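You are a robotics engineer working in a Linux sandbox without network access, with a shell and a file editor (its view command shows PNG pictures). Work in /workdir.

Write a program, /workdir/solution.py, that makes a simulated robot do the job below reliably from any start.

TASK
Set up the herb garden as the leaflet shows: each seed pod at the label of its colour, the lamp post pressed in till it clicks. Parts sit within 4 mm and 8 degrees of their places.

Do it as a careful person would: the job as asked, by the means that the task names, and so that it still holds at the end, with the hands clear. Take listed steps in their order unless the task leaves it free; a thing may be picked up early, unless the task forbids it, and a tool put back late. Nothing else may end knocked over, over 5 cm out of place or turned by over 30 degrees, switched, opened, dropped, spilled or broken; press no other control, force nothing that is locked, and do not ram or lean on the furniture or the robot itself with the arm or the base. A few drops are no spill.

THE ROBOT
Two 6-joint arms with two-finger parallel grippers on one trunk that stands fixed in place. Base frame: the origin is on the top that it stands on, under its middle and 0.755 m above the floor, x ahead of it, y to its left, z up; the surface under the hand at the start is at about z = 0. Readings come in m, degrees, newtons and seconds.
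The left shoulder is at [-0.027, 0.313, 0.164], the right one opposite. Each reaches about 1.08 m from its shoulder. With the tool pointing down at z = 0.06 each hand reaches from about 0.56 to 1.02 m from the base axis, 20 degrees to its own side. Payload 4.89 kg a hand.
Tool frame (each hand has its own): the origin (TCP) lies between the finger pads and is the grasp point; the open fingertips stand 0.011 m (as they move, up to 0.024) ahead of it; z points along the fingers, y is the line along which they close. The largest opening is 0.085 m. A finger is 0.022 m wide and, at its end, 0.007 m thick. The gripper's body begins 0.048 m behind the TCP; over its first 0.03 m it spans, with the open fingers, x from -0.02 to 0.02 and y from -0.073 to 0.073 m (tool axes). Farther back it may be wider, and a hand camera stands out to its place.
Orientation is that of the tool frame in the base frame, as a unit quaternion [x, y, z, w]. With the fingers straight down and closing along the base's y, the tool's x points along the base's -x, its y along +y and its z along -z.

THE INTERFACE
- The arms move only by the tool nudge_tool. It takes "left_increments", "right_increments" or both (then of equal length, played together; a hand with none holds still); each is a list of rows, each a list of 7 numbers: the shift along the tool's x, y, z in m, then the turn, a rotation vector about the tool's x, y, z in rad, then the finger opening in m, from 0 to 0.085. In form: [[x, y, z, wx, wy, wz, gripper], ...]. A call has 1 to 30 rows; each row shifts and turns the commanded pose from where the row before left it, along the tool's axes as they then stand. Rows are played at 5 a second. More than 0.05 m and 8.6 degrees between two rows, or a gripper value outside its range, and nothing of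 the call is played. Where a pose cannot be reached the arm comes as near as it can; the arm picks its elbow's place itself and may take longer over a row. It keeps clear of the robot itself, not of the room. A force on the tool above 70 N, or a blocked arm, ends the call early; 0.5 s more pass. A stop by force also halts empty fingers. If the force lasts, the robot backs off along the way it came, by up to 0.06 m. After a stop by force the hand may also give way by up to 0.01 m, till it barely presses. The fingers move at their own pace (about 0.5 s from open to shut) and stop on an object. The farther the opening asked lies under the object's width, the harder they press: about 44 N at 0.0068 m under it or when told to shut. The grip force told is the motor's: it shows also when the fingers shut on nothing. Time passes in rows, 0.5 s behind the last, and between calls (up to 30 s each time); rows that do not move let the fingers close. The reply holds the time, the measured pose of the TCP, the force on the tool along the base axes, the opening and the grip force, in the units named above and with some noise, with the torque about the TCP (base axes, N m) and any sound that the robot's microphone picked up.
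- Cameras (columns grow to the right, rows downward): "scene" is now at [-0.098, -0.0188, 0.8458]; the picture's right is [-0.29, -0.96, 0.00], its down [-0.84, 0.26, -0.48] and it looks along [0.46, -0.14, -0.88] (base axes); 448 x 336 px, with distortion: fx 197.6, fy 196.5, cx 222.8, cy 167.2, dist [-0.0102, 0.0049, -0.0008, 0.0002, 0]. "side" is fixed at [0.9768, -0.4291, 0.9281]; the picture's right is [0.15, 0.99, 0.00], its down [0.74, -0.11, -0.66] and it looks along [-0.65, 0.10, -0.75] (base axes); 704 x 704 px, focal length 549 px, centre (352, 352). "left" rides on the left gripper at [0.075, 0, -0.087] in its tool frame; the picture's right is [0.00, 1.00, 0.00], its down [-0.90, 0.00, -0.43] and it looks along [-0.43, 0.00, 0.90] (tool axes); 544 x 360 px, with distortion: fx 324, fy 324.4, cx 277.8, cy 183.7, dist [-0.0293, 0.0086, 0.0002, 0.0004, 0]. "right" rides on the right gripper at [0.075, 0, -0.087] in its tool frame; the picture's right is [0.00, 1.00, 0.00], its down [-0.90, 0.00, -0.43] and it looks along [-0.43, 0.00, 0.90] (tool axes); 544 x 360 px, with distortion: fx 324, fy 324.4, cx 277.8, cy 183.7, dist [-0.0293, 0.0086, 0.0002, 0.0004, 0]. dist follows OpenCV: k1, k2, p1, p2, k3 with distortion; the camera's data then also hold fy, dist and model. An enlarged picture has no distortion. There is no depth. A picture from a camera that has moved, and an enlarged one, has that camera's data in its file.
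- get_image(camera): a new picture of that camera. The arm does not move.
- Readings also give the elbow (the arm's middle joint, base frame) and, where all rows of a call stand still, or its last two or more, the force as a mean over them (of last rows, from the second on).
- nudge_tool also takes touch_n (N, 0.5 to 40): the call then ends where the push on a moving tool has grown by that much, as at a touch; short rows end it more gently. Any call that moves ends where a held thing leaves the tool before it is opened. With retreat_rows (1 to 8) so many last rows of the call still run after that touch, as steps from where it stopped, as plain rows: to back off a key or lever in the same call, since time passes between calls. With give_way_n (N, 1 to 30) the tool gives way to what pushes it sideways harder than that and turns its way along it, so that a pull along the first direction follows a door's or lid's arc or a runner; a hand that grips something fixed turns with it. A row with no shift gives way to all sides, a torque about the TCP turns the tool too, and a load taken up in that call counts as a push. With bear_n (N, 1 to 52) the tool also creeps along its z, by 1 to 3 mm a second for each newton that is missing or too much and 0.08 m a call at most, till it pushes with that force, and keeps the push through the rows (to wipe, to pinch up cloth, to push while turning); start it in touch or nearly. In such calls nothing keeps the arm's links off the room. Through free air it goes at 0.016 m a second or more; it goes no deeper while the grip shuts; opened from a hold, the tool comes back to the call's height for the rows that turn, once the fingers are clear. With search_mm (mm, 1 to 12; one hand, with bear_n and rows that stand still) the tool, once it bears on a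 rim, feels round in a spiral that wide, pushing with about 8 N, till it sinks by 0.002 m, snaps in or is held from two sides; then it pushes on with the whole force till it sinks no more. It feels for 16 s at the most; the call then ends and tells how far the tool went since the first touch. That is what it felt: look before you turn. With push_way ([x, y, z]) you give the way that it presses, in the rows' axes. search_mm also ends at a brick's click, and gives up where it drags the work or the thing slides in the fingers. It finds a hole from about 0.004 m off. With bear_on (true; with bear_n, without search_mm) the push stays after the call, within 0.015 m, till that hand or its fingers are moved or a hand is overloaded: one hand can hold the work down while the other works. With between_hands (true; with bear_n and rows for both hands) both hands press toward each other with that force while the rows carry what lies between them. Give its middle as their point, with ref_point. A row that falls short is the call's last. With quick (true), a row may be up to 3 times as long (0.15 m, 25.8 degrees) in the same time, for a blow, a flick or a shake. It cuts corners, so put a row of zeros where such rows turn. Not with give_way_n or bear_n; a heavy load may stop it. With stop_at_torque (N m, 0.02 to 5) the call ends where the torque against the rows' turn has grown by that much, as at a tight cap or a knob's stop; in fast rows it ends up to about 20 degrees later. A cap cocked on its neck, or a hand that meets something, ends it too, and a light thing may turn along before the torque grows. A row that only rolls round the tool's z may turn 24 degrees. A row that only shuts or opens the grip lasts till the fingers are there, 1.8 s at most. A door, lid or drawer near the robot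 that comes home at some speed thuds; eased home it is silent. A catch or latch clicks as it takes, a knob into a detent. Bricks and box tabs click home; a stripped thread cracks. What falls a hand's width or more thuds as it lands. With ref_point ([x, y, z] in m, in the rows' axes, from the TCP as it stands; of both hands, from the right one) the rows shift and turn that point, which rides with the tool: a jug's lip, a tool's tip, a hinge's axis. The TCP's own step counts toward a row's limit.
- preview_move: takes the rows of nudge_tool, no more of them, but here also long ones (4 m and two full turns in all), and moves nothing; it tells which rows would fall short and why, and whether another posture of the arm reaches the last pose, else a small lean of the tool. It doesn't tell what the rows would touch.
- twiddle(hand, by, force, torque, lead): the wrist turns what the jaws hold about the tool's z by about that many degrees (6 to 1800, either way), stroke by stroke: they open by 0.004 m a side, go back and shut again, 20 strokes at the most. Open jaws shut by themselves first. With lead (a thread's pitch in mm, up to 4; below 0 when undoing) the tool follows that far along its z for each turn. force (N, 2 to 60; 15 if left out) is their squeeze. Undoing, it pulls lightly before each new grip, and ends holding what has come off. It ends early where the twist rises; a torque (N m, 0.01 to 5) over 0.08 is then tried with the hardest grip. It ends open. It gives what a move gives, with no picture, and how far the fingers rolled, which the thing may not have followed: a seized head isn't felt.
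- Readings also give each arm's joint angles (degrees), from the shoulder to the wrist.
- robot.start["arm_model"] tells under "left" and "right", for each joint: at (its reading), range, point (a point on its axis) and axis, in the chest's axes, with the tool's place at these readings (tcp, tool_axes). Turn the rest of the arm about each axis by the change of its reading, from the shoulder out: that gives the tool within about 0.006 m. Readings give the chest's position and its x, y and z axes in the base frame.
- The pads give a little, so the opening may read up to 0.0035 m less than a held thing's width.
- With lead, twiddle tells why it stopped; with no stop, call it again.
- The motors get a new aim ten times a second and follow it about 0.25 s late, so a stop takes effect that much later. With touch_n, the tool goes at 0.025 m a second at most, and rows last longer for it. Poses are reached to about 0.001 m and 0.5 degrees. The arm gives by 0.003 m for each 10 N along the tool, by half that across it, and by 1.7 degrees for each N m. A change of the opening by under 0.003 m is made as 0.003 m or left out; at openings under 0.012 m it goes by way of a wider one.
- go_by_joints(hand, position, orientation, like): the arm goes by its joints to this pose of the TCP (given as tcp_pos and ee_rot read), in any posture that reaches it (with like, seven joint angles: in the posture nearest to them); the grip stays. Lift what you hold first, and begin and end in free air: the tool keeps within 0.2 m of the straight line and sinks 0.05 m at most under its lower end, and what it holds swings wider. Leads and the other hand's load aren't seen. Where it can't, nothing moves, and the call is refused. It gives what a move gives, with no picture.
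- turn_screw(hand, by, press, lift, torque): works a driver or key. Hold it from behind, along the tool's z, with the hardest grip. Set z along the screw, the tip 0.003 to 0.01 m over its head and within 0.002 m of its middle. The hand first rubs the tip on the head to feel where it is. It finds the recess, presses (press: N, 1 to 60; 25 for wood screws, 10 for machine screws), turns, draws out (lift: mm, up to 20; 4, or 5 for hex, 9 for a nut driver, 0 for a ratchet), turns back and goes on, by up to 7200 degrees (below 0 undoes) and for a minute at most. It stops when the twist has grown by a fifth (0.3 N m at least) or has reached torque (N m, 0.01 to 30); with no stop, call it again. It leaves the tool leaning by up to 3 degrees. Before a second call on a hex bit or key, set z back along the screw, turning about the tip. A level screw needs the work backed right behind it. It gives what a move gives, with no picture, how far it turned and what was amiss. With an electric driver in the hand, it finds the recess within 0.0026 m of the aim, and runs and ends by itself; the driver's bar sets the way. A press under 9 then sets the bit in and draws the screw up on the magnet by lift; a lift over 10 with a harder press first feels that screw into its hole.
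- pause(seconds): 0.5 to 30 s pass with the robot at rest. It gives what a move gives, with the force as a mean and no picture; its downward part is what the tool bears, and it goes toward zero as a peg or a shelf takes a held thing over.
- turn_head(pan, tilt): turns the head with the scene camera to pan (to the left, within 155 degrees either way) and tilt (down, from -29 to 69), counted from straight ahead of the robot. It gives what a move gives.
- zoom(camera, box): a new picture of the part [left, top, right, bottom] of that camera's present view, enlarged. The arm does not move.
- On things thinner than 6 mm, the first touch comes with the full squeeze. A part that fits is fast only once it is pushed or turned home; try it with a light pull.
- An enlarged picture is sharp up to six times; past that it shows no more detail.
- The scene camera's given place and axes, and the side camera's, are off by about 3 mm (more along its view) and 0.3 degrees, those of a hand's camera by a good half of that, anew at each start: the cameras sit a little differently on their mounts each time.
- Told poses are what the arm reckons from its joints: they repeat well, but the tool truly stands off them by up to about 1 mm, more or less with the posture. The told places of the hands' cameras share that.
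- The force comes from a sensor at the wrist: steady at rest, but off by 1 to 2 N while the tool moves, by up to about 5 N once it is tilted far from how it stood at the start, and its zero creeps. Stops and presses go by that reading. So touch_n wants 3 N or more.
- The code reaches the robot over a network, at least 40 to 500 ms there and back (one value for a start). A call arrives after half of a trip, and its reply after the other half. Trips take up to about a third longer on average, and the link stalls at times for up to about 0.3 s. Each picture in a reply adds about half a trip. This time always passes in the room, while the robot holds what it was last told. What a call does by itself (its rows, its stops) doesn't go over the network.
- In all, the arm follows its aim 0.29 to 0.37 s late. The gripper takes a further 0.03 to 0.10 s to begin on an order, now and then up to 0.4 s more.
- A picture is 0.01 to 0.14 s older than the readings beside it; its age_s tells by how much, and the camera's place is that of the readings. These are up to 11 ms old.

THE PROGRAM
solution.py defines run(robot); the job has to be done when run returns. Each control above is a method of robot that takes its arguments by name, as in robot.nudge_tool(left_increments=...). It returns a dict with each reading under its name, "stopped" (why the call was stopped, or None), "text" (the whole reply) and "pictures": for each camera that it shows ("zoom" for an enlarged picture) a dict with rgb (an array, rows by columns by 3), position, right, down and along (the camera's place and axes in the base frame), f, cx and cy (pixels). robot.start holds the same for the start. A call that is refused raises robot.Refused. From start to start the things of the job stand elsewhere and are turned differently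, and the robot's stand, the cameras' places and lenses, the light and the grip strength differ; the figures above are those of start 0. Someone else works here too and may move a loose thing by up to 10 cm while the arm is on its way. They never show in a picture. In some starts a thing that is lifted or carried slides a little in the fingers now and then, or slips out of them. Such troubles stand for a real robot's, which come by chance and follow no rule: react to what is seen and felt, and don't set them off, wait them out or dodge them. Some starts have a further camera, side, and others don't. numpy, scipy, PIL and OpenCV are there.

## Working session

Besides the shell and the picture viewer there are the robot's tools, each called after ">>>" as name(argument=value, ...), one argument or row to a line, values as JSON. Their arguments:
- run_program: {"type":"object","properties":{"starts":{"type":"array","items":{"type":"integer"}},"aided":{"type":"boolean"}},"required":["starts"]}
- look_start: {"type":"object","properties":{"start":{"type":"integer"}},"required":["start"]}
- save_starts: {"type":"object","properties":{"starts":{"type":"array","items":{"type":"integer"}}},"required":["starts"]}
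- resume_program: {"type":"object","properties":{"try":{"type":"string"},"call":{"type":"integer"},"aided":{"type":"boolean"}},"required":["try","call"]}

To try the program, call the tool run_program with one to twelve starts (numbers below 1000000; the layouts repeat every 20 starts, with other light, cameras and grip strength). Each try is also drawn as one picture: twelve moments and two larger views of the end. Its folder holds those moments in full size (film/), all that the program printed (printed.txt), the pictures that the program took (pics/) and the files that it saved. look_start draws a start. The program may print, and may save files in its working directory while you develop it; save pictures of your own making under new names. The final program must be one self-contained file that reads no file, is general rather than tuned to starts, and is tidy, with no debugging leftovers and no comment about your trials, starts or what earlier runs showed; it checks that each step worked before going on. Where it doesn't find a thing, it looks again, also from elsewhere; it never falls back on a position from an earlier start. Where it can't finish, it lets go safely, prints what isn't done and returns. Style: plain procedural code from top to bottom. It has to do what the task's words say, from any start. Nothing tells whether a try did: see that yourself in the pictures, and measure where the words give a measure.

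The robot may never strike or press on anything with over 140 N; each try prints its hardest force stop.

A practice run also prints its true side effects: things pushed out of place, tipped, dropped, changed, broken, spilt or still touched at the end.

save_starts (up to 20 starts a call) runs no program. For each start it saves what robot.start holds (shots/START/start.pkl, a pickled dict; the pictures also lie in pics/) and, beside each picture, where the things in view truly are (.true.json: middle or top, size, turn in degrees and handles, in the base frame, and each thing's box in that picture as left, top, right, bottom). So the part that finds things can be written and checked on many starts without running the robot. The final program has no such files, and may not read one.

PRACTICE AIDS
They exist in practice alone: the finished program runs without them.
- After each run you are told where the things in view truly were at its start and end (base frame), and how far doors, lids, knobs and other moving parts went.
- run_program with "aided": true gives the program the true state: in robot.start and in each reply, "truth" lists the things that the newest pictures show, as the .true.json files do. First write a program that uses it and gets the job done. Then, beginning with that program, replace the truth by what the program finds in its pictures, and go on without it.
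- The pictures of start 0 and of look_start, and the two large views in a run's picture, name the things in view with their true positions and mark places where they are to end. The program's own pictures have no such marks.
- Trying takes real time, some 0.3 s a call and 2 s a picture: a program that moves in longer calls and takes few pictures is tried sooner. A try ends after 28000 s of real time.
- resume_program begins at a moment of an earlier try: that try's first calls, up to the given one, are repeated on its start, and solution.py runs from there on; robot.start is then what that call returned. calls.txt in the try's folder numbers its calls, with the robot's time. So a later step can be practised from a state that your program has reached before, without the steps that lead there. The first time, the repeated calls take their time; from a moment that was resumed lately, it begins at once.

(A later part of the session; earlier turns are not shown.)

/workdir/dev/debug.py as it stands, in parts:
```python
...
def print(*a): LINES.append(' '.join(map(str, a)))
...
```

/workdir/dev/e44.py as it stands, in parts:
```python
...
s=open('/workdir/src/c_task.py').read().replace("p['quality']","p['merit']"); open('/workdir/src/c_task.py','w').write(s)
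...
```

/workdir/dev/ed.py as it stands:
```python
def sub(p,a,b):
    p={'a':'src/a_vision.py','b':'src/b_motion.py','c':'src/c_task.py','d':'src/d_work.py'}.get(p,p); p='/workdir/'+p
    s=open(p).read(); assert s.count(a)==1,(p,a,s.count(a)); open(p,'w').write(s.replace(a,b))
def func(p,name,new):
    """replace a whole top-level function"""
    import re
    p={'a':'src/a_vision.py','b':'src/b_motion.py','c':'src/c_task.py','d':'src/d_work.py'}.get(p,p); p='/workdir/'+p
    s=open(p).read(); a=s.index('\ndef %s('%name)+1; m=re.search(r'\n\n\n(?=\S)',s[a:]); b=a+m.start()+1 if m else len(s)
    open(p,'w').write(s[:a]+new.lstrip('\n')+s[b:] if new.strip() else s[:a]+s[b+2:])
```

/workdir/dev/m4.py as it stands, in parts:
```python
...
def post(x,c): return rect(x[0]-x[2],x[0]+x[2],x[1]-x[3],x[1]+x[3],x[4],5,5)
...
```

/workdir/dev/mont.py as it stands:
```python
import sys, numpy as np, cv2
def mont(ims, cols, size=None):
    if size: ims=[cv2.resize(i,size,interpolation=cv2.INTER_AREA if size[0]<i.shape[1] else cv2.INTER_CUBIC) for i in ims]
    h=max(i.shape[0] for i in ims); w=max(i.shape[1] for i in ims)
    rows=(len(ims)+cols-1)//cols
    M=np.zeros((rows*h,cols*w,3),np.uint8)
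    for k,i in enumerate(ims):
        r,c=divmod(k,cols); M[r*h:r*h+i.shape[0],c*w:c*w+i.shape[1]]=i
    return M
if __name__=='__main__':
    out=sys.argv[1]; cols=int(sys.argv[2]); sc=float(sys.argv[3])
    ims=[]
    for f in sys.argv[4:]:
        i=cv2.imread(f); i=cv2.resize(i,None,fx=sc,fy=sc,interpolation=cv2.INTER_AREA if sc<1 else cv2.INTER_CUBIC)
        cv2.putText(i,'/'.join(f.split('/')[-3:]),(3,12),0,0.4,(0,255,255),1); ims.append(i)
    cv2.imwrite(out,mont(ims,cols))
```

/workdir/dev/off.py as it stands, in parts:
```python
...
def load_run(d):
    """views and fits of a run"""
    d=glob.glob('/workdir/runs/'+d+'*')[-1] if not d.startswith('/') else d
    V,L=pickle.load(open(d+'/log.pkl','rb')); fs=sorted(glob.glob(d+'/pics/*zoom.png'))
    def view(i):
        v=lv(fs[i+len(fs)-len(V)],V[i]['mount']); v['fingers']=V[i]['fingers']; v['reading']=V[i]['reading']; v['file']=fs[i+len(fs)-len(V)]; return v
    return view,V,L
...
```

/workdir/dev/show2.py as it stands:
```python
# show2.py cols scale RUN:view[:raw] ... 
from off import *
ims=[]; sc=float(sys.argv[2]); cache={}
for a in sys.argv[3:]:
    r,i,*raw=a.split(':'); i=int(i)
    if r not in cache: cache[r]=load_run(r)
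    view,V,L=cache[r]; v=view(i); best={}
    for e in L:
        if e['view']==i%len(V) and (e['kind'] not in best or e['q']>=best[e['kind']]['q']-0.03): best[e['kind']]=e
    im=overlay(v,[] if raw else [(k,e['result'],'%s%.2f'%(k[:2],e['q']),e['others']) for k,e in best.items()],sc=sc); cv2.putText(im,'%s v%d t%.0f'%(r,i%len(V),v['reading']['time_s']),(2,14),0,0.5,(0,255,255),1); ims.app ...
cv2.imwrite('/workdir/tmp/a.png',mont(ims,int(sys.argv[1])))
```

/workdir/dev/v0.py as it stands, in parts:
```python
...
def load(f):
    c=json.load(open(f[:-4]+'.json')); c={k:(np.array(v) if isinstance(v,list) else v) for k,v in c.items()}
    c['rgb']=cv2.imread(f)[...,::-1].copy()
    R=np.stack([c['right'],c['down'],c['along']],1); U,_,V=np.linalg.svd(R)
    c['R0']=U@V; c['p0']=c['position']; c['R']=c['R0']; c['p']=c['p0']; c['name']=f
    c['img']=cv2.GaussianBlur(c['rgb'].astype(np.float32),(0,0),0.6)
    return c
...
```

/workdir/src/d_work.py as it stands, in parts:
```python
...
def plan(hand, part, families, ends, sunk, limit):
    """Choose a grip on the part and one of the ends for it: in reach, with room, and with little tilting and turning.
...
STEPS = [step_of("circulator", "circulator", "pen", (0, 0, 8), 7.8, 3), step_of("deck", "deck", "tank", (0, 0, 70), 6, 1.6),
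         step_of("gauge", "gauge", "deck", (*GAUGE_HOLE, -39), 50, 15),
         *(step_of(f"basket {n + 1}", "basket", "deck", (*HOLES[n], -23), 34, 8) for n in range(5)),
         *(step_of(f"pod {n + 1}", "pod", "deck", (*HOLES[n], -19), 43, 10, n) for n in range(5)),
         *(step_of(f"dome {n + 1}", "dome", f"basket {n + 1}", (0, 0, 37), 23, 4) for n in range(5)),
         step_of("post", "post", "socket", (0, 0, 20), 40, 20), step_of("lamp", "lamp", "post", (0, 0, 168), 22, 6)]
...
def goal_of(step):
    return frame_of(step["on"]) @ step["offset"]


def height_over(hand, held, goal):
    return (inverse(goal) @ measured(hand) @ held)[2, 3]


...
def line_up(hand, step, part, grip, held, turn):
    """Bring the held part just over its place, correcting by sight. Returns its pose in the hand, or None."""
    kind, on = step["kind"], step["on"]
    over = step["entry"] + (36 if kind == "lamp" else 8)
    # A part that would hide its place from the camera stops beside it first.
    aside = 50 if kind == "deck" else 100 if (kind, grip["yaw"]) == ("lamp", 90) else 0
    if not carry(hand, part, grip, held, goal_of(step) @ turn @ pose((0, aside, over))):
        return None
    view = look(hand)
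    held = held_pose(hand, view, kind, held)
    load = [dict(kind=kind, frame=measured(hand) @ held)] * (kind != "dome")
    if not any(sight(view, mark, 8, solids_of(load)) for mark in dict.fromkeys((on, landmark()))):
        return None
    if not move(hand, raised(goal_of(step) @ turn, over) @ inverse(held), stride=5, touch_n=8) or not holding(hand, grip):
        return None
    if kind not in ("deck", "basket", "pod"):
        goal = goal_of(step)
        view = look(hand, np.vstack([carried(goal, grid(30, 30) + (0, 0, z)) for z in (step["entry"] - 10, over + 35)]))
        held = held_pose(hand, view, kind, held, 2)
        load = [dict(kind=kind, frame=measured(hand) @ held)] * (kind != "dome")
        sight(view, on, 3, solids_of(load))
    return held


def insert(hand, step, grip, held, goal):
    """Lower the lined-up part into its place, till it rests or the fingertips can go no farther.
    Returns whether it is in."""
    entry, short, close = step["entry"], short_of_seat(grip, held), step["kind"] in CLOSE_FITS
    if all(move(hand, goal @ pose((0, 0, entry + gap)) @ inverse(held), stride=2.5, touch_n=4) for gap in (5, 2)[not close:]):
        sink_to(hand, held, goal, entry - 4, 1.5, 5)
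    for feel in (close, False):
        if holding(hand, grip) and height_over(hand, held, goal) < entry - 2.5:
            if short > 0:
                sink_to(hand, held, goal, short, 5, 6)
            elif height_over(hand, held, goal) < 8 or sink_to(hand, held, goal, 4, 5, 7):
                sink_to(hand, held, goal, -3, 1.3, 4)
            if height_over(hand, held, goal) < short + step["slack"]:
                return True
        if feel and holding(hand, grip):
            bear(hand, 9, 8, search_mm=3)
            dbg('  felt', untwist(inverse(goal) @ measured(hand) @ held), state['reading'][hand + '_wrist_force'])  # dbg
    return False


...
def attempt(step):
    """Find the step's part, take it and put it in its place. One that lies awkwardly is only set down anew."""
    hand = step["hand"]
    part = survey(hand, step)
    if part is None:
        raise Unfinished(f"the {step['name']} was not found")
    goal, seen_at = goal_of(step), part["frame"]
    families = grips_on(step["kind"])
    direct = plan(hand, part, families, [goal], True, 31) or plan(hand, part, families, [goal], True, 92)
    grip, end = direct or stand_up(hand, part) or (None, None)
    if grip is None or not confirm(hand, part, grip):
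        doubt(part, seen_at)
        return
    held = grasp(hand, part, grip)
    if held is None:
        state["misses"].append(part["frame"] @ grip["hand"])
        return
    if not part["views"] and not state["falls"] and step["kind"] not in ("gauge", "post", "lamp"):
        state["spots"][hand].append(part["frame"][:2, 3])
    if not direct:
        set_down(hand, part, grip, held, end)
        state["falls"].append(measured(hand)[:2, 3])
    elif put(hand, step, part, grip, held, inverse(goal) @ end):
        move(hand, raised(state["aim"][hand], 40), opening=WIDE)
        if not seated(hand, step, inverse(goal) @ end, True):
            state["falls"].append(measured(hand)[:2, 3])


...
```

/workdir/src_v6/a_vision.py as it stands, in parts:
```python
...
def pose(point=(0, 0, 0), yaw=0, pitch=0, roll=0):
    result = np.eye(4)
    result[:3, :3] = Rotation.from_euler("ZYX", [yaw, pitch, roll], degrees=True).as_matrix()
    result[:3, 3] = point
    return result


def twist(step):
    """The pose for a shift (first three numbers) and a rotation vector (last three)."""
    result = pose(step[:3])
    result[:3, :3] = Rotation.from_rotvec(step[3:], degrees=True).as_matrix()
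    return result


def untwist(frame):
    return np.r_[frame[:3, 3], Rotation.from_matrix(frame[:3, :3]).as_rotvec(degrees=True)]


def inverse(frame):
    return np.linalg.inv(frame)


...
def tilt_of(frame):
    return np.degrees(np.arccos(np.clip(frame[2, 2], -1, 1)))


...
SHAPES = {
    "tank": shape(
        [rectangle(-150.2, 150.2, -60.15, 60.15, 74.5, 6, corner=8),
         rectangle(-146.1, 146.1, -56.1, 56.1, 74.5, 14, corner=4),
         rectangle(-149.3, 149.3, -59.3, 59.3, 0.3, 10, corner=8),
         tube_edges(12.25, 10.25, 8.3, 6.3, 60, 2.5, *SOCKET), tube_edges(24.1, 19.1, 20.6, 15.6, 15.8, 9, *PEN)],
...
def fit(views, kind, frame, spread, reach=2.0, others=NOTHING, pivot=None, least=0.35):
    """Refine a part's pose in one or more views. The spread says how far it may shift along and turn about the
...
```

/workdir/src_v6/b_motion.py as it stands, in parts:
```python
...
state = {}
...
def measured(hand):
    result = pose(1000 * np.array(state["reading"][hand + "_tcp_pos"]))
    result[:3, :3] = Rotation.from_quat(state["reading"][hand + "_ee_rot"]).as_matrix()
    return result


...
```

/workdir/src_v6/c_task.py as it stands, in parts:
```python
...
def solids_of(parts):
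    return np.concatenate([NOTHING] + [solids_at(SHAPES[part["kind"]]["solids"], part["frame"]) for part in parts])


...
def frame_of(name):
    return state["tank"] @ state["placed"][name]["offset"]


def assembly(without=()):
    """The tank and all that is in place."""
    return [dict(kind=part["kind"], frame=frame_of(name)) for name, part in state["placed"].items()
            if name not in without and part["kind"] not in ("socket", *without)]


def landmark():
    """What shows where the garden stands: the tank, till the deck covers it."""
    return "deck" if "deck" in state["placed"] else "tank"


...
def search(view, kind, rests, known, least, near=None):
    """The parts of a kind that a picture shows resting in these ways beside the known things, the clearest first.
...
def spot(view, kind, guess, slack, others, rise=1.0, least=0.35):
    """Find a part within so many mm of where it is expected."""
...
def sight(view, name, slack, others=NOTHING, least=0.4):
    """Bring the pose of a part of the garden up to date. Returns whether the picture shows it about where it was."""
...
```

```bash
cd /workdir && awk '/^deck/{exit} 1' runs/024_start47/log.txt | cut -c1-190 | tail -n +5; for s in 52 53 54; do echo == $s; awk '/^deck/{exit} 1' runs/024_start$s/log.txt | cut -c1-190 | tail -n +7; done
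```

```text
  . sight tank [ 0.33  0.32  0.01  0.02 -0.01 -0.04] 0.88 (v6 t32)
  . seen dec(375,231)1.36 lam(376,88)1.38 pos(501,67)0.72 gau(316,67)0.72 cir(250,67)1.03 (v7 t36)
  . plan circulator at [250.21  67.31   6.28] cost -11.52 depth 4.2 tilts 0.01 0.0 turns 132.29 0.73 refused 0 (v7 t36)
  . hover circulator [250.58  67.14   6.04] moved [ 0.37 -0.18 -0.23 -0.    0.01 -0.16] 0.97 (v8 t50)
  . grip 10.0 40.9 [ 0.15  0.08  0.1   0.01  0.17 -0.07] [-0.1, -0.4, -0.6] (v8 t55)
  . way [59. 84.] (v8 t55)
    [left t=61] [ 221.  -194.   137.4] [-0.2, 0.0, -0.2] stopped in row 27 (left hand): the held thing left the tool; the commanded pose is now the measured one
  it slipped out
  . sight tank [-0.3  -0.2  -0.    0.01 -0.01  0.09] 0.85 (v9 t67)
  . seen dec(375,231)1.41 lam(375,88)1.41 pos(501,67)0.71 gau(315,68)0.60 (v10 t70)
  . fallen (268,-224,65)85/0.83 (264,-215,65)95/0.78 (262,-226,21)150/0.74 (278,-213,100)151/0.70 (264,-225,24)82/0.61 (268,-217,102)85/0.43 (249,-224,61)138/0.42 (280,-264,62)139/0.37 (v10 
  . examine circulator [ 258.88 -226.1    26.3 ] tilt 159.27 low 7.9 0.69 True 0.18 round 0.57 0.0 (v12 t111)
  . no plan 0 31 0 (v12 t111)
  . no plan 0 92 0 (v12 t111)
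  . no plan 0 92 0 (v12 t111)
  . no plan 0 92 0 (v12 t111)
  . plan circulator at [ 265.22 -223.88   44.07] cost 3.14 depth 6 tilts 15.0 15.0 turns 1.45 -21.99 refused 0 (v12 t111)
  . hover circulator [ 263.81 -222.55   45.16] moved [-1.01 -1.85 -0.7   1.22  0.16  3.25] 0.55 (v13 t122)
  . grip 47.3 17.1 [-0.56  0.36 -1.06 -0.28 -0.19  0.28] [-1.0, 1.3, 4.5] (v13 t128)
  . way [121.] (v13 t128)
    [left t=130] [ 258.  -221.8   98.3] [-0.2, 1.3, -0.7] stopped in row 4 (left hand): the held thing left the tool; the commanded pose is now the measured one
  . sight tank [-0.1  -0.16  0.    0.02 -0.02 -0.02] 0.86 (v14 t136)
  . seen dec(375,231)1.41 lam(376,88)1.38 pos(501,67)0.68 gau(315,67)0.70 (v15 t140)
  . fallen (265,-233,18)87/0.95 (260,-225,18)93/0.70 (270,-215,96)93/0.68 (257,-222,63)149/0.63 (271,-217,96)91/0.59 (264,-219,65)94/0.54 (292,-260,21)148/0.46 (284,-211,20)142/0.43 (v15 t14
  . examine circulator [ 264.4  -232.75   29.23] tilt 89.44 low 11.6 0.64 True 0.24 round 0.28 0.2 (v17 t173)
  . no plan 0 31 0 (v17 t173)
  . no plan 0 92 0 (v17 t173)
  . no plan 0 92 0 (v17 t173)
  . no plan 0 92 0 (v17 t173)
  . plan circulator at [ 255.88 -215.76   29.04] cost -9.01 depth 6 tilts 0.0 0.0 turns 91.31 72.09 refused 0 (v17 t173)
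  . hover circulator [ 256.04 -215.25   27.26] moved [ 0.6  -1.71 -0.41 -0.26  1.84  0.02] 0.66 (v18 t181)
    [left t=185] [ 263.8 -232.3   54.3] [0.0, 0.3, 1.7] stopped in row 8 (left hand): TOUCH
  . sight tank [ 0.25 -0.18 -0.01  0.02 -0.02  0.02] 0.88 (v19 t192)
  . seen dec(375,231)1.41 lam(375,88)1.41 pos(501,67)0.75 gau(315,67)0.79 (v20 t196)
  . fallen (262,-223,63)149/0.84 (274,-218,102)87/0.77 (270,-211,102)96/0.75 (267,-227,19)88/0.75 (262,-219,19)92/0.70 (269,-219,65)94/0.68 (230,-243,23)80/0.61 (281,-216,23)94/0.46 (v20 t19
  . examine circulator [ 260.85 -219.71   28.3 ] tilt 92.82 low 8.66 0.6 True 0.18 round 0.33 0.43 (v22 t235)
  . no plan 0 31 0 (v22 t235)
  . no plan 0 92 0 (v22 t235)
  . plan circulator at [ 270.14 -236.25   29.24] cost 9.97 depth 0.0 tilts 26.79 70.0 turns -6.69 -61.26 refused 0 (v22 t235)
  . hover circulator [ 269.82 -235.72   29.16] moved [ 0.01 -0.05  0.63 -0.08 -0.31  0.01] 0.65 (v23 t248)
  . grip 39.9 40.3 [-0.59 -0.26  0.14  0.27 -0.    0.05] [-1.3, 2.2, 0.1] (v23 t254)
  . way [108.] (v23 t254)
  . in hand [ 2.32  0.24  0.29 -0.   -0.13 -0.65] 0.25 SLID [ 1.1   0.07  3.32  0.21  3.98 -0.46] 0.35 (v24 t262)
    [left t=270] [233.   49.6  31.6] [0.1, -2.3, 1.6] stopped in row 9 (left hand): TOUCH
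  . sight tank [ 0.01  0.22  0.01  0.02 -0.02  0.02] 0.85 (v25 t282)
  . seen dec(375,230)1.32 lam(376,87)1.38 pos(502,67)0.78 gau(316,66)0.81 cir(249,66)0.87 (v26 t286)
  . fallen (249,67,18)106/1.02 (247,64,18)90/0.87 (270,169,23)92/0.56 (258,57,23)94/0.41 (v26 t286)
  . examine circulator [249.29  65.57  24.53] tilt 1.85 low 5.54 0.83 True 0.36 round 0.37 0.64 (v28 t320)
  . plan circulator at [249.86  65.78   5.54] cost -11.71 depth 4.2 tilts 1.85 0.0 turns -91.16 0.86 refused 0 (v28 t320)
  . hover circulator [250.71  66.29   5.75] moved [-0.25 -0.97  0.17  0.06 -0.05  0.71] 0.92 (v29 t330)
  . grip 10.0 40.6 [ 0.04  0.41  0.09  0.06 -0.01 -0.11] [-0.8, 0.4, -0.1] (v29 t335)
  . way [59. 84.] (v29 t335)
  . in hand [ 0.2   0.49  0.08 -0.06 -0.14 -0.71] 0.36 (v30 t341)
  . sight pen [-0.28  0.2   0.01 -0.   -0.    0.09] 0.71 (v30 t341)
  . in hand [-0.08  0.12 -0.16  0.03  0.2   0.47] 0.35 (v31 t345)
  . sight pen [ 0.42  0.31 -0.01 -0.01  0.    0.38] 0.75 (v31 t345)
  .   at 3.8 [ 0.15  0.08  3.97 -0.06 -0.16 -0.07] [-0.6, -0.8, -0.3] (v31 t350)
    [left t=352] [ 215.4 -217.8   61. ] [-0.7, -0.4, 0.1] stopped in row 7 (left hand): TOUCH
  .   at -3 [ 0.28  0.12 -0.13 -0.06 -0.16 -0.07] [-0.7, -0.4, 0.1] (v31 t352)
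  . check [ 0.21  0.75 -0.06 -0.   -0.   -0.02] 0.78 (v32 t357)
  CP circulator t=357.0
== 52
  . hover circulator [248.56  67.57   5.94] moved [ 0.18 -0.03 -0.36 -0.02  0.   -0.67] 0.97 (v7 t44)
  . grip 10.1 36.7 [ 0.15 -0.24 -0.31  0.16 -0.01 -0.07] [0.0, 0.3, 0.5] (v7 t49)
  . way [59. 84.] (v7 t49)
  . in hand [ 0.31  0.69  0.12 -0.04 -0.04 -2.5 ] 0.34 (v8 t54)
  . sight pen [ 0.66 -1.26 -0.   -0.   -0.    0.01] 0.63 (v8 t54)
  . in hand [ 0.06  0.09 -0.21  0.07  0.37 -2.01] 0.39 (v9 t58)
  . sight pen [-0.4  -2.94 -0.01 -0.03 -0.    0.08] 0.86 (v9 t58)
    [left t=63] [ 393.7 -132.2   69.7] [0.2, -0.1, 0.1] stopped in row 6 (left hand): TOUCH
  .   at 3.8 [ 0.65 -0.37  8.2  -0.13  0.09  0.07] [0.2, -0.1, 0.1] (v9 t63)
    [left t=80] [ 390.5 -133.4   69. ] [7.6, -6.9, 7.5] the left tool went since the first touch: [-0.003, -0.0011, -0.0005]
  .   felt [-1.14 -2.38  7.49 -0.01 -0.87 -1.43] [7.6, -6.9, 7.5] (v9 t80)
  . way [84.] (v9 t80)
  . in hand [ 0.58  0.51  0.04 -0.01  0.11 -1.22] 0.26 SLID [-0.28 -0.03  1.35  0.3  -4.16 -2.91] 0.31 (v10 t83)
  . sight pen [ 0.12  2.77 -0.01  0.01 -0.01 -0.19] 0.72 (v10 t83)
  . in hand [ 0.22  0.2  -0.03  0.09  0.23 -0.57] 0.4 (v11 t86)
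  . sight pen [-0.06  0.14  0.   -0.01 -0.01  0.22] 0.73 (v11 t86)
  .   at 3.8 [ 0.24  0.07  4.1  -0.07 -0.07 -0.22] [-0.6, -0.3, 0.1] (v11 t91)
    [left t=93] [ 393.2 -133.8   61.7] [0.2, -0.5, 1.2] stopped in row 7 (left hand): TOUCH
  .   at -3 [ 0.49 -0.06 -1.1  -0.07 -0.07 -0.22] [0.2, -0.5, 1.2] (v11 t93)
  . check [ 0.13 -0.55 -0.03 -0.   -0.   -0.38] 0.64 (v12 t98)
  CP circulator t=97.7
== 53
  . hover circulator [249.71  67.63   6.78] moved [ 0.48 -0.26  0.49 -0.01  0.   -0.5 ] 0.94 (v7 t55)
  . grip 10.1 31.6 [ 0.34 -0.38 -0.34 -0.33 -0.01  0.05] [-0.2, -0.3, 0.4] (v7 t61)
  . way [59. 84.] (v7 t61)
  . in hand [ 1.36  0.45  0.04 -0.04  0.28  0.09] 0.35 (v8 t68)
  . sight pen [ 0.35 -0.3   0.01 -0.01 -0.01  0.3 ] 0.69 (v8 t68)
  . in hand [ 0.54  0.16 -0.16  0.06  0.17 -1.11] 0.41 (v9 t73)
  . sight pen [ 0.13 -2.94 -0.   -0.01  0.   -0.22] 0.89 (v9 t73)
    [left t=79] [ 272.7 -184.    69.8] [0.1, -0.6, 0.8] stopped in row 4 (left hand): TOUCH
  .   at 3.8 [ 0.44 -0.02  8.26  0.15 -0.05 -0.06] [0.1, -0.6, 0.8] (v9 t79)
    [left t=97] [ 273.7 -182.    68.1] [3.1, -1.5, 5.2] the left tool went since the first touch: [0.0012, 0.0019, -0.0015]
  .   felt [-1.6  -1.3   6.57  0.49  0.46  1.09] [3.1, -1.5, 5.2] (v9 t97)
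  . way [84.] (v9 t97)
  . in hand [ 0.08 -0.41  0.06  0.04 -0.05 -4.83] 0.27 (v10 t99)
  . sight pen [ 0.47  0.72  0.01 -0.01 -0.01 -0.01] 0.6 (v10 t99)
  . in hand [-0.73 -0.04 -0.04  0.04 -0.18 -1.65] 0.38 (v11 t104)
  . sight pen [-0.37 -0.29 -0.01 -0.02 -0.01 -0.09] 0.8 (v11 t104)
    [left t=110] [ 272.9 -182.8   68. ] [0.7, -0.3, 1.0] stopped in row 6 (left hand): TOUCH
  .   at 3.8 [ 0.66  0.01  6.44  0.26 -0.27 -0.1 ] [0.7, -0.3, 1.0] (v11 t110)
    [left t=116] [ 271.7 -180.6   60.3] [-0.1, -0.1, 1.3] the left tool went since the first touch: [-0.001, 0.002, -0.0076] | stopped in row 8 (left hand): it sank and bears again, or is he
  .   felt [ 0.6  -2.51 -1.25  0.21  0.25 -0.74] [-0.1, -0.1, 1.3] (v11 t116)
    [left t=118] [ 271.7 -180.7   60.3] [0.5, 0.0, 0.7] stopped in row 3 (left hand): TOUCH
  .   at -3 [ 0.64 -2.42 -1.25  0.21  0.25 -0.74] [0.5, 0.0, 0.7] (v11 t118)
  . check [ 0.15 -3.07  0.11 -0.    0.    0.06] 0.79 (v12 t123)
  CP circulator t=123.2
== 54
  . hover circulator [249.91  67.43   6.23] moved [ 0.08 -0.74  0.05  0.01  0.01 -0.55] 0.94 (v7 t44)
  . grip 9.9 43.4 [ 0.3  -0.09  0.12 -0.07 -0.06 -0.04] [-0.4, -0.3, 1.5] (v7 t48)
  . way [59. 84.] (v7 t48)
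  . in hand [ 0.28  0.47 -0.01 -0.04  0.18  0.29] 0.3 (v8 t53)
  . sight pen [ 0.68 -1.02 -0.01 -0.   -0.    0.29] 0.61 (v8 t53)
  . in hand [ 0.73 -0.31  0.25  0.02  0.19 -0.3 ] 0.4 (v9 t57)
  . sight pen [-0.26  3.03 -0.01  0.03 -0.   -0.1 ] 0.95 (v9 t57)
    [left t=61] [330.5 -60.3  69.1] [-0.1, 0.6, 1.1] stopped in row 4 (left hand): TOUCH
  .   at 3.8 [0.22 0.2  7.7  0.12 0.2  0.14] [-0.1, 0.6, 1.1] (v9 t61)
    [left t=74] [326.1 -57.9  68.2] [-0.3, 0.2, 1.3] the left tool went since the first touch: [-0.004, 0.0023, -0.001] | stopped in row 8 (left hand): it sank and bears again, or is held fr
  .   felt [-0.83 -3.94  6.81  0.49 -1.06  0.13] [-0.3, 0.2, 1.3] (v9 t74)
  . way [84.] (v9 t74)
  . in hand [-0.45 -0.18 -0.02  0.    0.07  1.12] 0.23 (v10 t76)
  . sight pen [ 0.05 -0.49  0.    0.01 -0.    0.52] 0.62 (v10 t76)
  . in hand [ 0.01 -0.09  0.13 -0.02 -0.28 -1.24] 0.31 SLID [ 0.13 -0.1   0.88  0.59 -5.74 -1.52] 0.36 (v11 t80)
  . sight pen [ 0.05  0.31 -0.01  0.03  0.   -0.84] 0.82 (v11 t80)
    [left t=85] [331.4 -60.6  69.1] [-0.5, -0.4, 0.4] stopped in row 5 (left hand): TOUCH
  .   at 3.8 [ 0.9  -0.15  6.94 -0.22 -0.23  0.18] [-0.5, -0.4, 0.4] (v11 t85)
    [left t=90] [328.6 -60.7  61.1] [-0.9, -0.2, 1.2] the left tool went since the first touch: [-0.0026, 0.0001, -0.0079] | stopped in row 8 (left hand): it sank and bears again, or is held
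  .   felt [ 0.91 -3.18 -1.04 -0.45 -0.    0.17] [-0.9, -0.2, 1.2] (v11 t90)
    [left t=91] [328.6 -60.7  61.1] [-1.1, 0.0, 1.6] stopped in row 3 (left hand): TOUCH
  .   at -3 [ 0.91 -3.07 -1.05 -0.34 -0.    0.17] [-1.1, 0.0, 1.6] (v11 t91)
  . check [ 0.41 -3.29 -0.02 -0.    0.   -0.06] 0.83 (v12 t95)
  CP circulator t=95.3
```

```bash
cd /workdir/dev && python3 show2.py 3 1.15 024_start52:8 024_start52:9 024_start52:9:raw 024_start53:8 024_start53:9 024_start53:9:raw 024_start54:8 024_start54:9 024_start54:9:raw; cat off.py; cd ..; python3 - <<'E'
import pickle,glob,numpy as np
np.set_printoptions(precision=2,suppress=True)
for f in sorted(glob.glob('runs/02[14]*/cp_circulator.pkl')):
    d=pickle.load(open(f,'rb')); p=d['placed']
    e=pickle.load(open(f.replace('circulator','post'),'rb'))['placed']
    print(f.split('/')[1], 'pen',p['pen']['offset'][:2,3],'circ',p['circulator']['offset'][:2,3], 'deck',e['deck']['offset'][:2,3],'socket',e['socket']['offset'][:2,3],'post',e['post']['offset'][:2,3])
E
```

```text
import sys,json,glob,time,pickle
import numpy as np, cv2
np.set_printoptions(precision=2,suppress=True,linewidth=170)
exec(''.join(open(f).read() for f in sorted(glob.glob('/workdir/src/[a-z]_*.py'))))
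def dbg(*a): print('  .', *[np.round(x, 2) if isinstance(x, (float, np.ndarray, np.floating)) else x for x in a])
sys.path.insert(0,'/workdir/dev')
from mont import mont
NOM=np.eye(4); NOM[:3,3]=(75,0,-87); NOM[:3,:3]=np.c_[[0,1,0],[-0.902,0,-0.4319],[-0.4319,0,0.902]]; NOM[:3,:3]=Rotation.from_matrix(NOM[:3,:3]).as_matrix()
def lv(f,mount=np.eye(4),w=85):
    c=json.load(open(f[:-4]+'.json')); rgb=cv2.imread(f)[...,::-1].copy()
    if 'dist' in c:
        K=np.array([[c['f'],0,c['cx']-.5],[0,c['fy'],c['cy']-.5],[0,0,1]]); K2=K.copy(); K2[1,1]=K[0,0]
        rgb=cv2.undistort(rgb,K,np.array(c['dist']),None,K2)
    c['rgb']=rgb
    v=make_view(c,mount,NOTHING); v['rgb']=rgb
    v['fingers']=solids_at(np.array([box(*b) for b in finger_boxes(w)]),v['told']@inverse(NOM)); return v
def overlay(v,items,sc=2,crop=None,size=None):
    im=cv2.resize(np.ascontiguousarray(v['rgb'][...,::-1]),None,fx=sc,fy=sc,interpolation=cv2.INTER_CUBIC); al=[]
    for it in items:
        kind,T=it[:2]; oth=it[3] if len(it)>3 else NOTHING
        P,n,o,f,s=nearest_edges(v,kind,T,0.6,oth); u=project(v,P); ok=f&(abs(o)<np.maximum(.8,.5*s)); al.append(u)
        for p,k in zip(u,ok): cv2.circle(im,tuple(np.round((p+.5)*sc-.5).astype(int)),1,(255,0,255) if k else (0,255,255),-1)
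        if len(it)>2 and len(u) and not crop: cv2.putText(im,str(it[2]),tuple(np.round(u.mean(0)*sc).astype(int)),0,0.45,(255,255,0),1)
    if crop and len(np.vstack(al)):
        u=np.vstack(al); lo=np.maximum(u.min(0)*sc-crop,0).astype(int); hi=(u.max(0)*sc+crop).astype(int); im=im[lo[1]:hi[1],lo[0]:hi[0]].copy()
    if size: s=size/max(im.shape[:2]); im=cv2.resize(im,None,fx=s,fy=s,interpolation=cv2.INTER_AREA)
    if crop and len(items[0])>2: cv2.putText(im,str(items[0][2]),(2,12),0,0.42,(255,255,0),1)
    return im
def load_run(d):
    """views and fits of a run"""
    d=glob.glob('/workdir/runs/'+d+'*')[-1] if not d.startswith('/') else d
    V,L=pickle.load(open(d+'/log.pkl','rb')); fs=sorted(glob.glob(d+'/pics/*zoom.png'))
    def view(i):
        v=lv(fs[i+len(fs)-len(V)],V[i]['mount']); v['fingers']=V[i]['fingers']; v['reading']=V[i]['reading']; v['file']=fs[i+len(fs)-len(V)]; return v
    return view,V,L
import os
if os.path.exists('/workdir/tmp/a.png'): os.remove('/workdir/tmp/a.png')
state.update(placed={})
021_start0 pen [-95.32 -12.75] circ [-95.7  -12.15] deck [ 0.17 -0.1 ] socket [-0.31 73.76] post [ 0.04 73.46]
021_start1 pen [-94.56 -12.21] circ [-95.41 -12.35] deck [0.03 0.1 ] socket [ 0.78 74.16] post [ 1.33 74.44]
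021_start10 pen [-94.66 -12.5 ] circ [-94.56 -12.19] deck [0.   0.33] socket [ 0.77 74.43] post [ 0.42 74.42]
021_start3 pen [-94.62 -11.78] circ [-94.4  -12.12] deck [ 0.67 -0.38] socket [ 0.91 73.15] post [ 0.68 73.27]
021_start6 pen [-95.52 -12.  ] circ [-94.88 -12.02] deck [ 0.39 -0.33] socket [ 0.13 75.13] post [ 0.57 74.68]
021_start9 pen [-94.73 -13.15] circ [-94.44 -12.38] deck [-0.51  0.19] socket [-0.41 74.26] post [-0.77 73.34]
024_start42 pen [-94.78 -12.27] circ [-94.92 -11.71] deck [-0.06 -0.48] socket [ 0.8  74.12] post [ 0.75 74.28]
024_start44 pen [-95.64 -10.97] circ [-95.3  -10.89] deck [-0.06 -0.31] socket [-0.56 73.76] post [-0.65 73.83]
024_start45 pen [-95.33 -12.14] circ [-95.46 -11.75] deck [ 0.11 -0.69] socket [-0.41 73.61] post [-1.28 73.74]
024_start47 pen [-94.86 -11.49] circ [-95.06 -12.24] deck [-0.08 -0.42] socket [ 0.12 74.06] post [ 0.42 74.09]
024_start48 pen [-95.53 -12.58] circ [-96.45 -12.26] deck [ 0.25 -0.33] socket [-0.02 73.97] post [ 1.23 74.23]
024_start51 pen [-94.69 -12.16] circ [-96.18 -12.2 ] deck [-0.46 -0.45] socket [-0.25 74.34] post [ 0.18 74.03]
024_start52 pen [-94.68 -13.28] circ [-94.82 -12.73] deck [-0.09 -0.05] socket [-0.81 73.45] post [-1.81 73.83]
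024_start53 pen [-94.4  -14.81] circ [-94.55 -11.73] deck [ 0.58 -0.19] socket [ 0.2  74.22] post [ 0.14 74.16]
024_start54 pen [-94.5  -10.17] circ [-94.09 -13.48] deck [ 0.23 -0.15] socket [ 1.11 73.81] post [ 1.62 73.68]
024_start55 pen [-95.44 -12.87] circ [-95.2  -12.27] deck [0.31 0.05] socket [ 0.38 73.25] post [ 0.46 73.73]
024_start56 pen [-94.87 -11.96] circ [-94.55 -12.05] deck [-0.07 -0.33] socket [ 1.31 74.59] post [ 1.05 74.65]
024_start57 pen [-94.11 -13.06] circ [-94.18 -13.21] deck [ 0.33 -0.16] socket [ 0.49 73.98] post [ 0.51 73.51]
```

View /workdir/tmp/a.png

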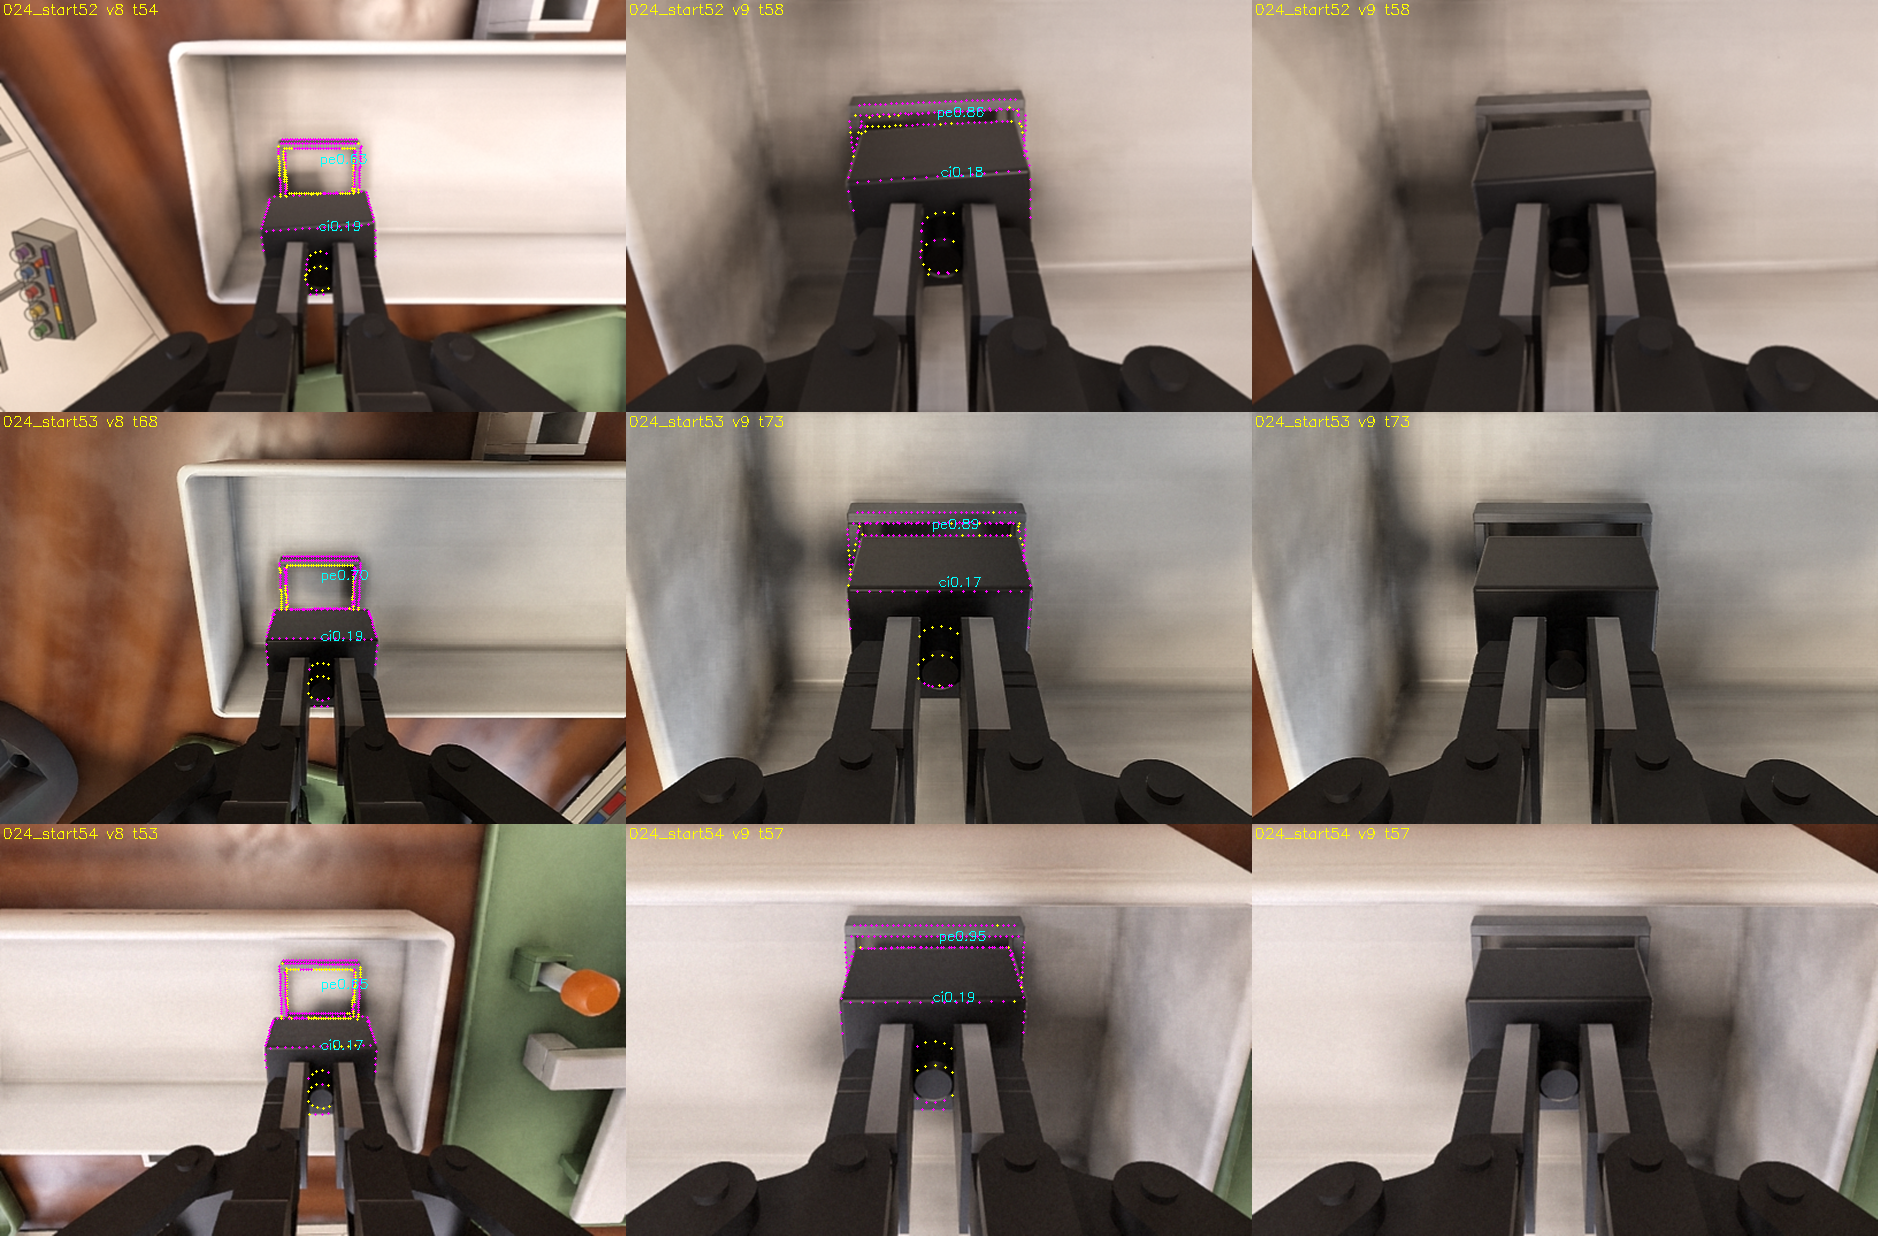

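```bash
cd /workdir/dev && cat > t40.py <<'E'
from off import *
import re
def dbg(*a): pass
for d in sorted(glob.glob('/workdir/runs/024*')):
    if d.endswith('55'): continue
    view,V,L=load_run(d); T=open(d+'/log.txt').read().split('\nlamp\n')[1]
    a=int(re.search(r'sight deck.*\(v(\d+)',T)[1]); b=int(re.search(r'sight post.*\(v(\d+)',T)[1])
    fin=np.array(re.findall(r'at -3 \[(.*?)\]',T)[-1].split(),float)
    over=pickle.load(open(d+'/cp_overlamp.pkl','rb')); true=(over['more']['goal']@twist(fin))[:2,3]
    state.clear(); state.update(pickle.load(open(d+'/cp_post.pkl','rb')))
    va=view(a); sight(va,'deck',8); old=frame_of('post')
    goal=goal_of(STEPS[-2]); f,q=spot(va,'post',goal,5,solids_of(assembly(without=('post','dome'))),0.3,0.2)
    offs=[inverse(state['tank'])@x for x in (old,f)]
    vb=view(b); r=vb['reading']; state['reading']=r
    load=[dict(kind='lamp',frame=measured('left')@over['more']['held'])]
    t0=state['tank']; ok=sight(vb,'deck',8,solids_of(load))
    R=state['tank'][:2,:2].T
    print(d[-2:],'q %.2f'%q,ok,'tank moved',untwist(inverse(t0)@state['tank'])[[0,1,5]],'err old',R@((state['tank']@offs[0])[:2,3]-true),'new',R@((state['tank']@offs[1])[:2,3]-true),'no resight',R@((t0@offs[1])[:2,3]-true),'was',-fin[:2])
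E
python3 t40.py; grep -h -B1 "at -3" ../runs/024*/log.txt | grep -v "^--" | awk '/at -3/{ if (prev !~ /TOUCH/) n++; else m++ } {prev=$0} END{print "no touch", n, "touch", m}'; grep -h "at -3" ../runs/024*/log.txt | sed 's/.*at -3 \[//' | awk '{print $3}' | sort -n | head -5
```

```text
  . sight deck [ 0.05  0.27 -0.    0.01  0.01 -0.06] 0.77
  . sight deck [ 0.24  0.71 -0.02 -0.01  0.    0.12] 0.78
42 q 0.86 True tank moved [0.24 0.71 0.12] err old [0.56 0.59] new [ 0.72 -0.71] no resight [ 0.64 -1.42] was [-0.37 -0.3 ]
  . sight deck [-0.13  0.07 -0.03  0.01 -0.02  0.08] 0.9
  . sight deck [ 0.2  -0.59 -0.04  0.01  0.   -0.06] 0.87
44 q 0.83 True tank moved [ 0.2  -0.58 -0.06] err old [ 0.89 -0.58] new [ 0.82 -0.94] no resight [ 0.55 -0.36] was [0.52 0.19]
  . sight deck [-0.18 -0.1  -0.01  0.    0.03  0.1 ] 0.86
  . sight deck [ 0.15  0.39 -0.03 -0.01  0.   -0.12] 0.82
45 q 0.88 True tank moved [ 0.15  0.38 -0.12] err old [0.19 0.38] new [1.77 0.31] no resight [ 1.47 -0.07] was [ 0.68 -0.16]
  . sight deck [-0.02 -0.13 -0.01  0.01 -0.02  0.05] 0.96
  . sight deck [-0.14 -0.38 -0.02  0.   -0.    0.05] 0.89
47 q 0.83 True tank moved [-0.14 -0.38  0.05] err old [-0.91 -0.72] new [-1.1  -1.14] no resight [-0.9  -0.76] was [-0.46  0.26]
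  . sight deck [-0.14 -0.14 -0.03  0.01 -0.03  0.08] 0.94
  . sight deck [-0.24 -0.84 -0.03  0.01 -0.   -0.09] 0.91
48 q 0.81 True tank moved [-0.24 -0.83 -0.09] err old [ 0.12 -0.15] new [-0.74 -0.71] no resight [-0.62  0.12] was [-0.56 -0.06]
  . sight deck [ 0.09  0.2  -0.03  0.01 -0.01  0.09] 0.98
  . sight deck [-0.2  -0.7  -0.03  0.01  0.   -0.07] 0.88
51 q 0.57 True tank moved [-0.2  -0.69 -0.07] err old [-0.74 -1.3 ] new [-0.89 -1.94] no resight [-0.78 -1.25] was [-0.51 -0.62]
  . sight deck [-0.13  0.03 -0.02  0.01  0.01 -0.02] 0.91
  . sight deck [ 0.32  1.15 -0.05  0.01  0.    0.05] 0.77
52 q 0.54 True tank moved [0.32 1.16 0.05] err old [-0.82  1.51] new [-0.1   1.34] no resight [-0.35  0.18] was [ 0.33 -0.14]
  . sight deck [-0.   -0.29 -0.03  0.01 -0.02  0.02] 0.98
  . sight deck [ 0.47 -0.47 -0.02  0.01 -0.01 -0.03] 0.87
53 q 0.70 True tank moved [ 0.48 -0.46 -0.03] err old [0.18 0.2 ] new [ 0.41 -0.07] no resight [-0.11  0.4 ] was [-0.04 -2.  ]
  . sight deck [ 0.01 -0.31 -0.01  0.01  0.03  0.  ] 0.86
  . sight deck [-0.55  0.93 -0.01 -0.01  0.    0.  ] 0.7
54 q 0.86 True tank moved [-0.56  0.92  0.  ] err old [0.27 0.42] new [0.04 0.48] no resight [ 0.6  -0.45] was [-0.46  0.2 ]
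  . sight deck [ 0.31  0.07 -0.02  0.   -0.01 -0.01] 0.94
  . sight deck [-0.1   0.87 -0.03 -0.01 -0.    0.03] 0.84
56 q 0.85 True tank moved [-0.1   0.86  0.03] err old [0.36 0.45] new [0.01 0.21] no resight [ 0.15 -0.65] was [-0.14 -0.11]
  . sight deck [ 0.09  0.14 -0.01  0.   -0.   -0.01] 0.85
  . sight deck [ 0.27  0.99 -0.01  0.   -0.01  0.01] 0.85
57 q 0.86 True tank moved [0.28 1.   0.01] err old [0.49 0.  ] new [-0.17  0.83] no resight [-0.44 -0.16] was [ 0.47 -0.08]
no touch 2 touch 105
-1.25
-1.2
-1.1
-1.08
-1.05
```

```bash
cd /workdir
cd dev && python3 - <<'E'
from ed import *
sub('d','''    aside = 50 if kind == "deck" else 100 if (kind, grip["yaw"]) == ("lamp", 90) else 0
''','''    aside = 50 if kind == "deck" else -170 if (kind, grip["yaw"]) == ("lamp", 90) else 0
''')
sub('d','''    if not any(sight(view, mark, 8, solids_of(load)) for mark in dict.fromkeys((on, landmark()))):
''','''    # The post is shiny and thin, so that the deck shows more surely where it stands.
    if not any(sight(view, mark, 8, solids_of(load)) for mark in dict.fromkeys((on, landmark())) if mark != "post"):
''')
sub('d','''        sight(view, on, 3, solids_of(load))
''','''        sight(view, on, 0, solids_of(load))
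''')
sub('d','''            if height_over(hand, held, goal) < short + step["slack"]:
                return True
''','''            if height_over(hand, held, goal) < short + step["slack"]:
                return height_over(hand, held, goal) > -2.5
''')
sub('d','''    grip, end = direct or stand_up''','''    if not direct and step["kind"] == "post" and tilt_of(seen_at) > 30:
        # Either end of a fallen post may be its top.
        part["frame"] = seen_at @ pose((0, 0, SHAPES["post"]["height"]), 0, 180)
        direct = plan(hand, part, families, [goal], True, 92)
    grip, end = direct or stand_up''')
E
cat > t41.py <<'E'
from off import *
import re
out=[]
def dbg(*a): out.append(np.round(a[2][[0,1,5]],1).tolist()+[round(a[3],2)])
for d in sorted(glob.glob('/workdir/runs/024*')):
    view,V,L=load_run(d); T=open(d+'/log.txt').read()
    res=[]
    for name,cp in (('pen','circulator'),('post','post')):
        m=re.findall(r'sight %s.*\(v(\d+)'%name,T)
        i=int(m[1]); es=[e for e in L if e['view']==i and e['kind']==name]
        if name=='post':
            if d.endswith('55'): continue
            TT=T.split('\nlamp\n')[1]; fin=np.array(re.findall(r'at -3 \[(.*?)\]',TT)[-1].split(),float)
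            over=pickle.load(open(d+'/cp_overlamp.pkl','rb')); true=(over['more']['goal']@twist(fin))
            state.clear(); state.update(pickle.load(open(d+'/cp_post.pkl','rb')))
            vb=view(int(m[0])); state['reading']=vb['reading']
            sight(vb,'deck',8,solids_of([dict(kind='lamp',frame=measured('left')@over['more']['held'])])); g=frame_of('post')
            f,q=spot(view(i),name,g,0,es[0]['others'],0.1,0.12); res+=['post',(inverse(true)@g)[:2,3],'->',(inverse(true)@f)[:2,3],'%.2f'%q]
        else:
            g=es[0]['guess']; f,q=spot(view(i),name,g,0,es[0]['others'],0.1,0.12); res+=['pen',untwist(inverse(g)@f)[[0,1,5]],'%.2f'%q]
    print(d[-2:],*res)
E
python3 t41.py
```

```text
  . sight deck [ 0.27  0.99 -0.02 -0.01  0.    0.06] 0.78
42 pen [-0.54 -0.03 -0.32] 0.69 post [0.2  0.71] -> [-0.73 -0.04] 0.66
  . sight deck [ 0.09 -0.52 -0.04  0.01  0.    0.02] 0.87
44 pen [-0.01  0.08 -0.2 ] 0.73 post [-0.06 -0.29] -> [-0.54  0.39] 0.46
  . sight deck [-0.07  0.3  -0.03 -0.01  0.   -0.02] 0.82
45 pen [-0.47 -0.16 -0.1 ] 0.82 post [0.08 0.18] -> [ 0.55 -0.4 ] 0.60
  . sight deck [-0.13 -0.5  -0.02  0.   -0.    0.1 ] 0.89
47 pen [0.42 0.31 0.38] 0.75 post [-1.74 -0.71] -> [-1.44  0.24] 0.66
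  . sight deck [-0.34 -0.96 -0.03  0.01 -0.   -0.01] 0.91
48 pen [-0.48  0.11  0.1 ] 0.78 post [ 0.43 -1.07] -> [ 0.11 -0.72] 0.66
  . sight deck [-0.1  -0.49 -0.03  0.01  0.    0.02] 0.88
51 pen [ 0.23  0.47 -0.05] 0.74 post [-0.6  -2.21] -> [-0.51 -1.41] 0.64
  . sight deck [ 0.19  1.19 -0.05  0.01  0.    0.02] 0.77
52 pen [-0.44 -0.16 -0.01] 0.70 post [-1.95  0.42] -> [-0.74 -1.16] 0.53
  . sight deck [ 0.49 -0.75 -0.02  0.01 -0.01 -0.01] 0.87
53 pen [ 0.1  -0.02 -0.38] 0.74 post [ 0.53 -0.86] -> [ 0.27 -0.28] 0.58
  . sight deck [-0.57  0.62 -0.01 -0.01  0.    0.01] 0.71
54 pen [-0.18  0.13 -0.29] 0.76 post [0.25 1.34] -> [-0.45  0.75] 0.67
55 pen [-0.48 -0.32  0.99] 0.78
  . sight deck [ 0.21  0.94 -0.03 -0.01 -0.    0.02] 0.83
56 pen [-0.13  0.   -0.38] 0.75 post [-0.06  0.45] -> [-0.61  0.1 ] 0.79
  . sight deck [ 0.37  1.13 -0.01  0.   -0.01 -0.  ] 0.85
57 pen [ 0.04  0.19 -0.07] 0.76 post [-0.17  2.28] -> [-0.15  2.32] 0.66
```

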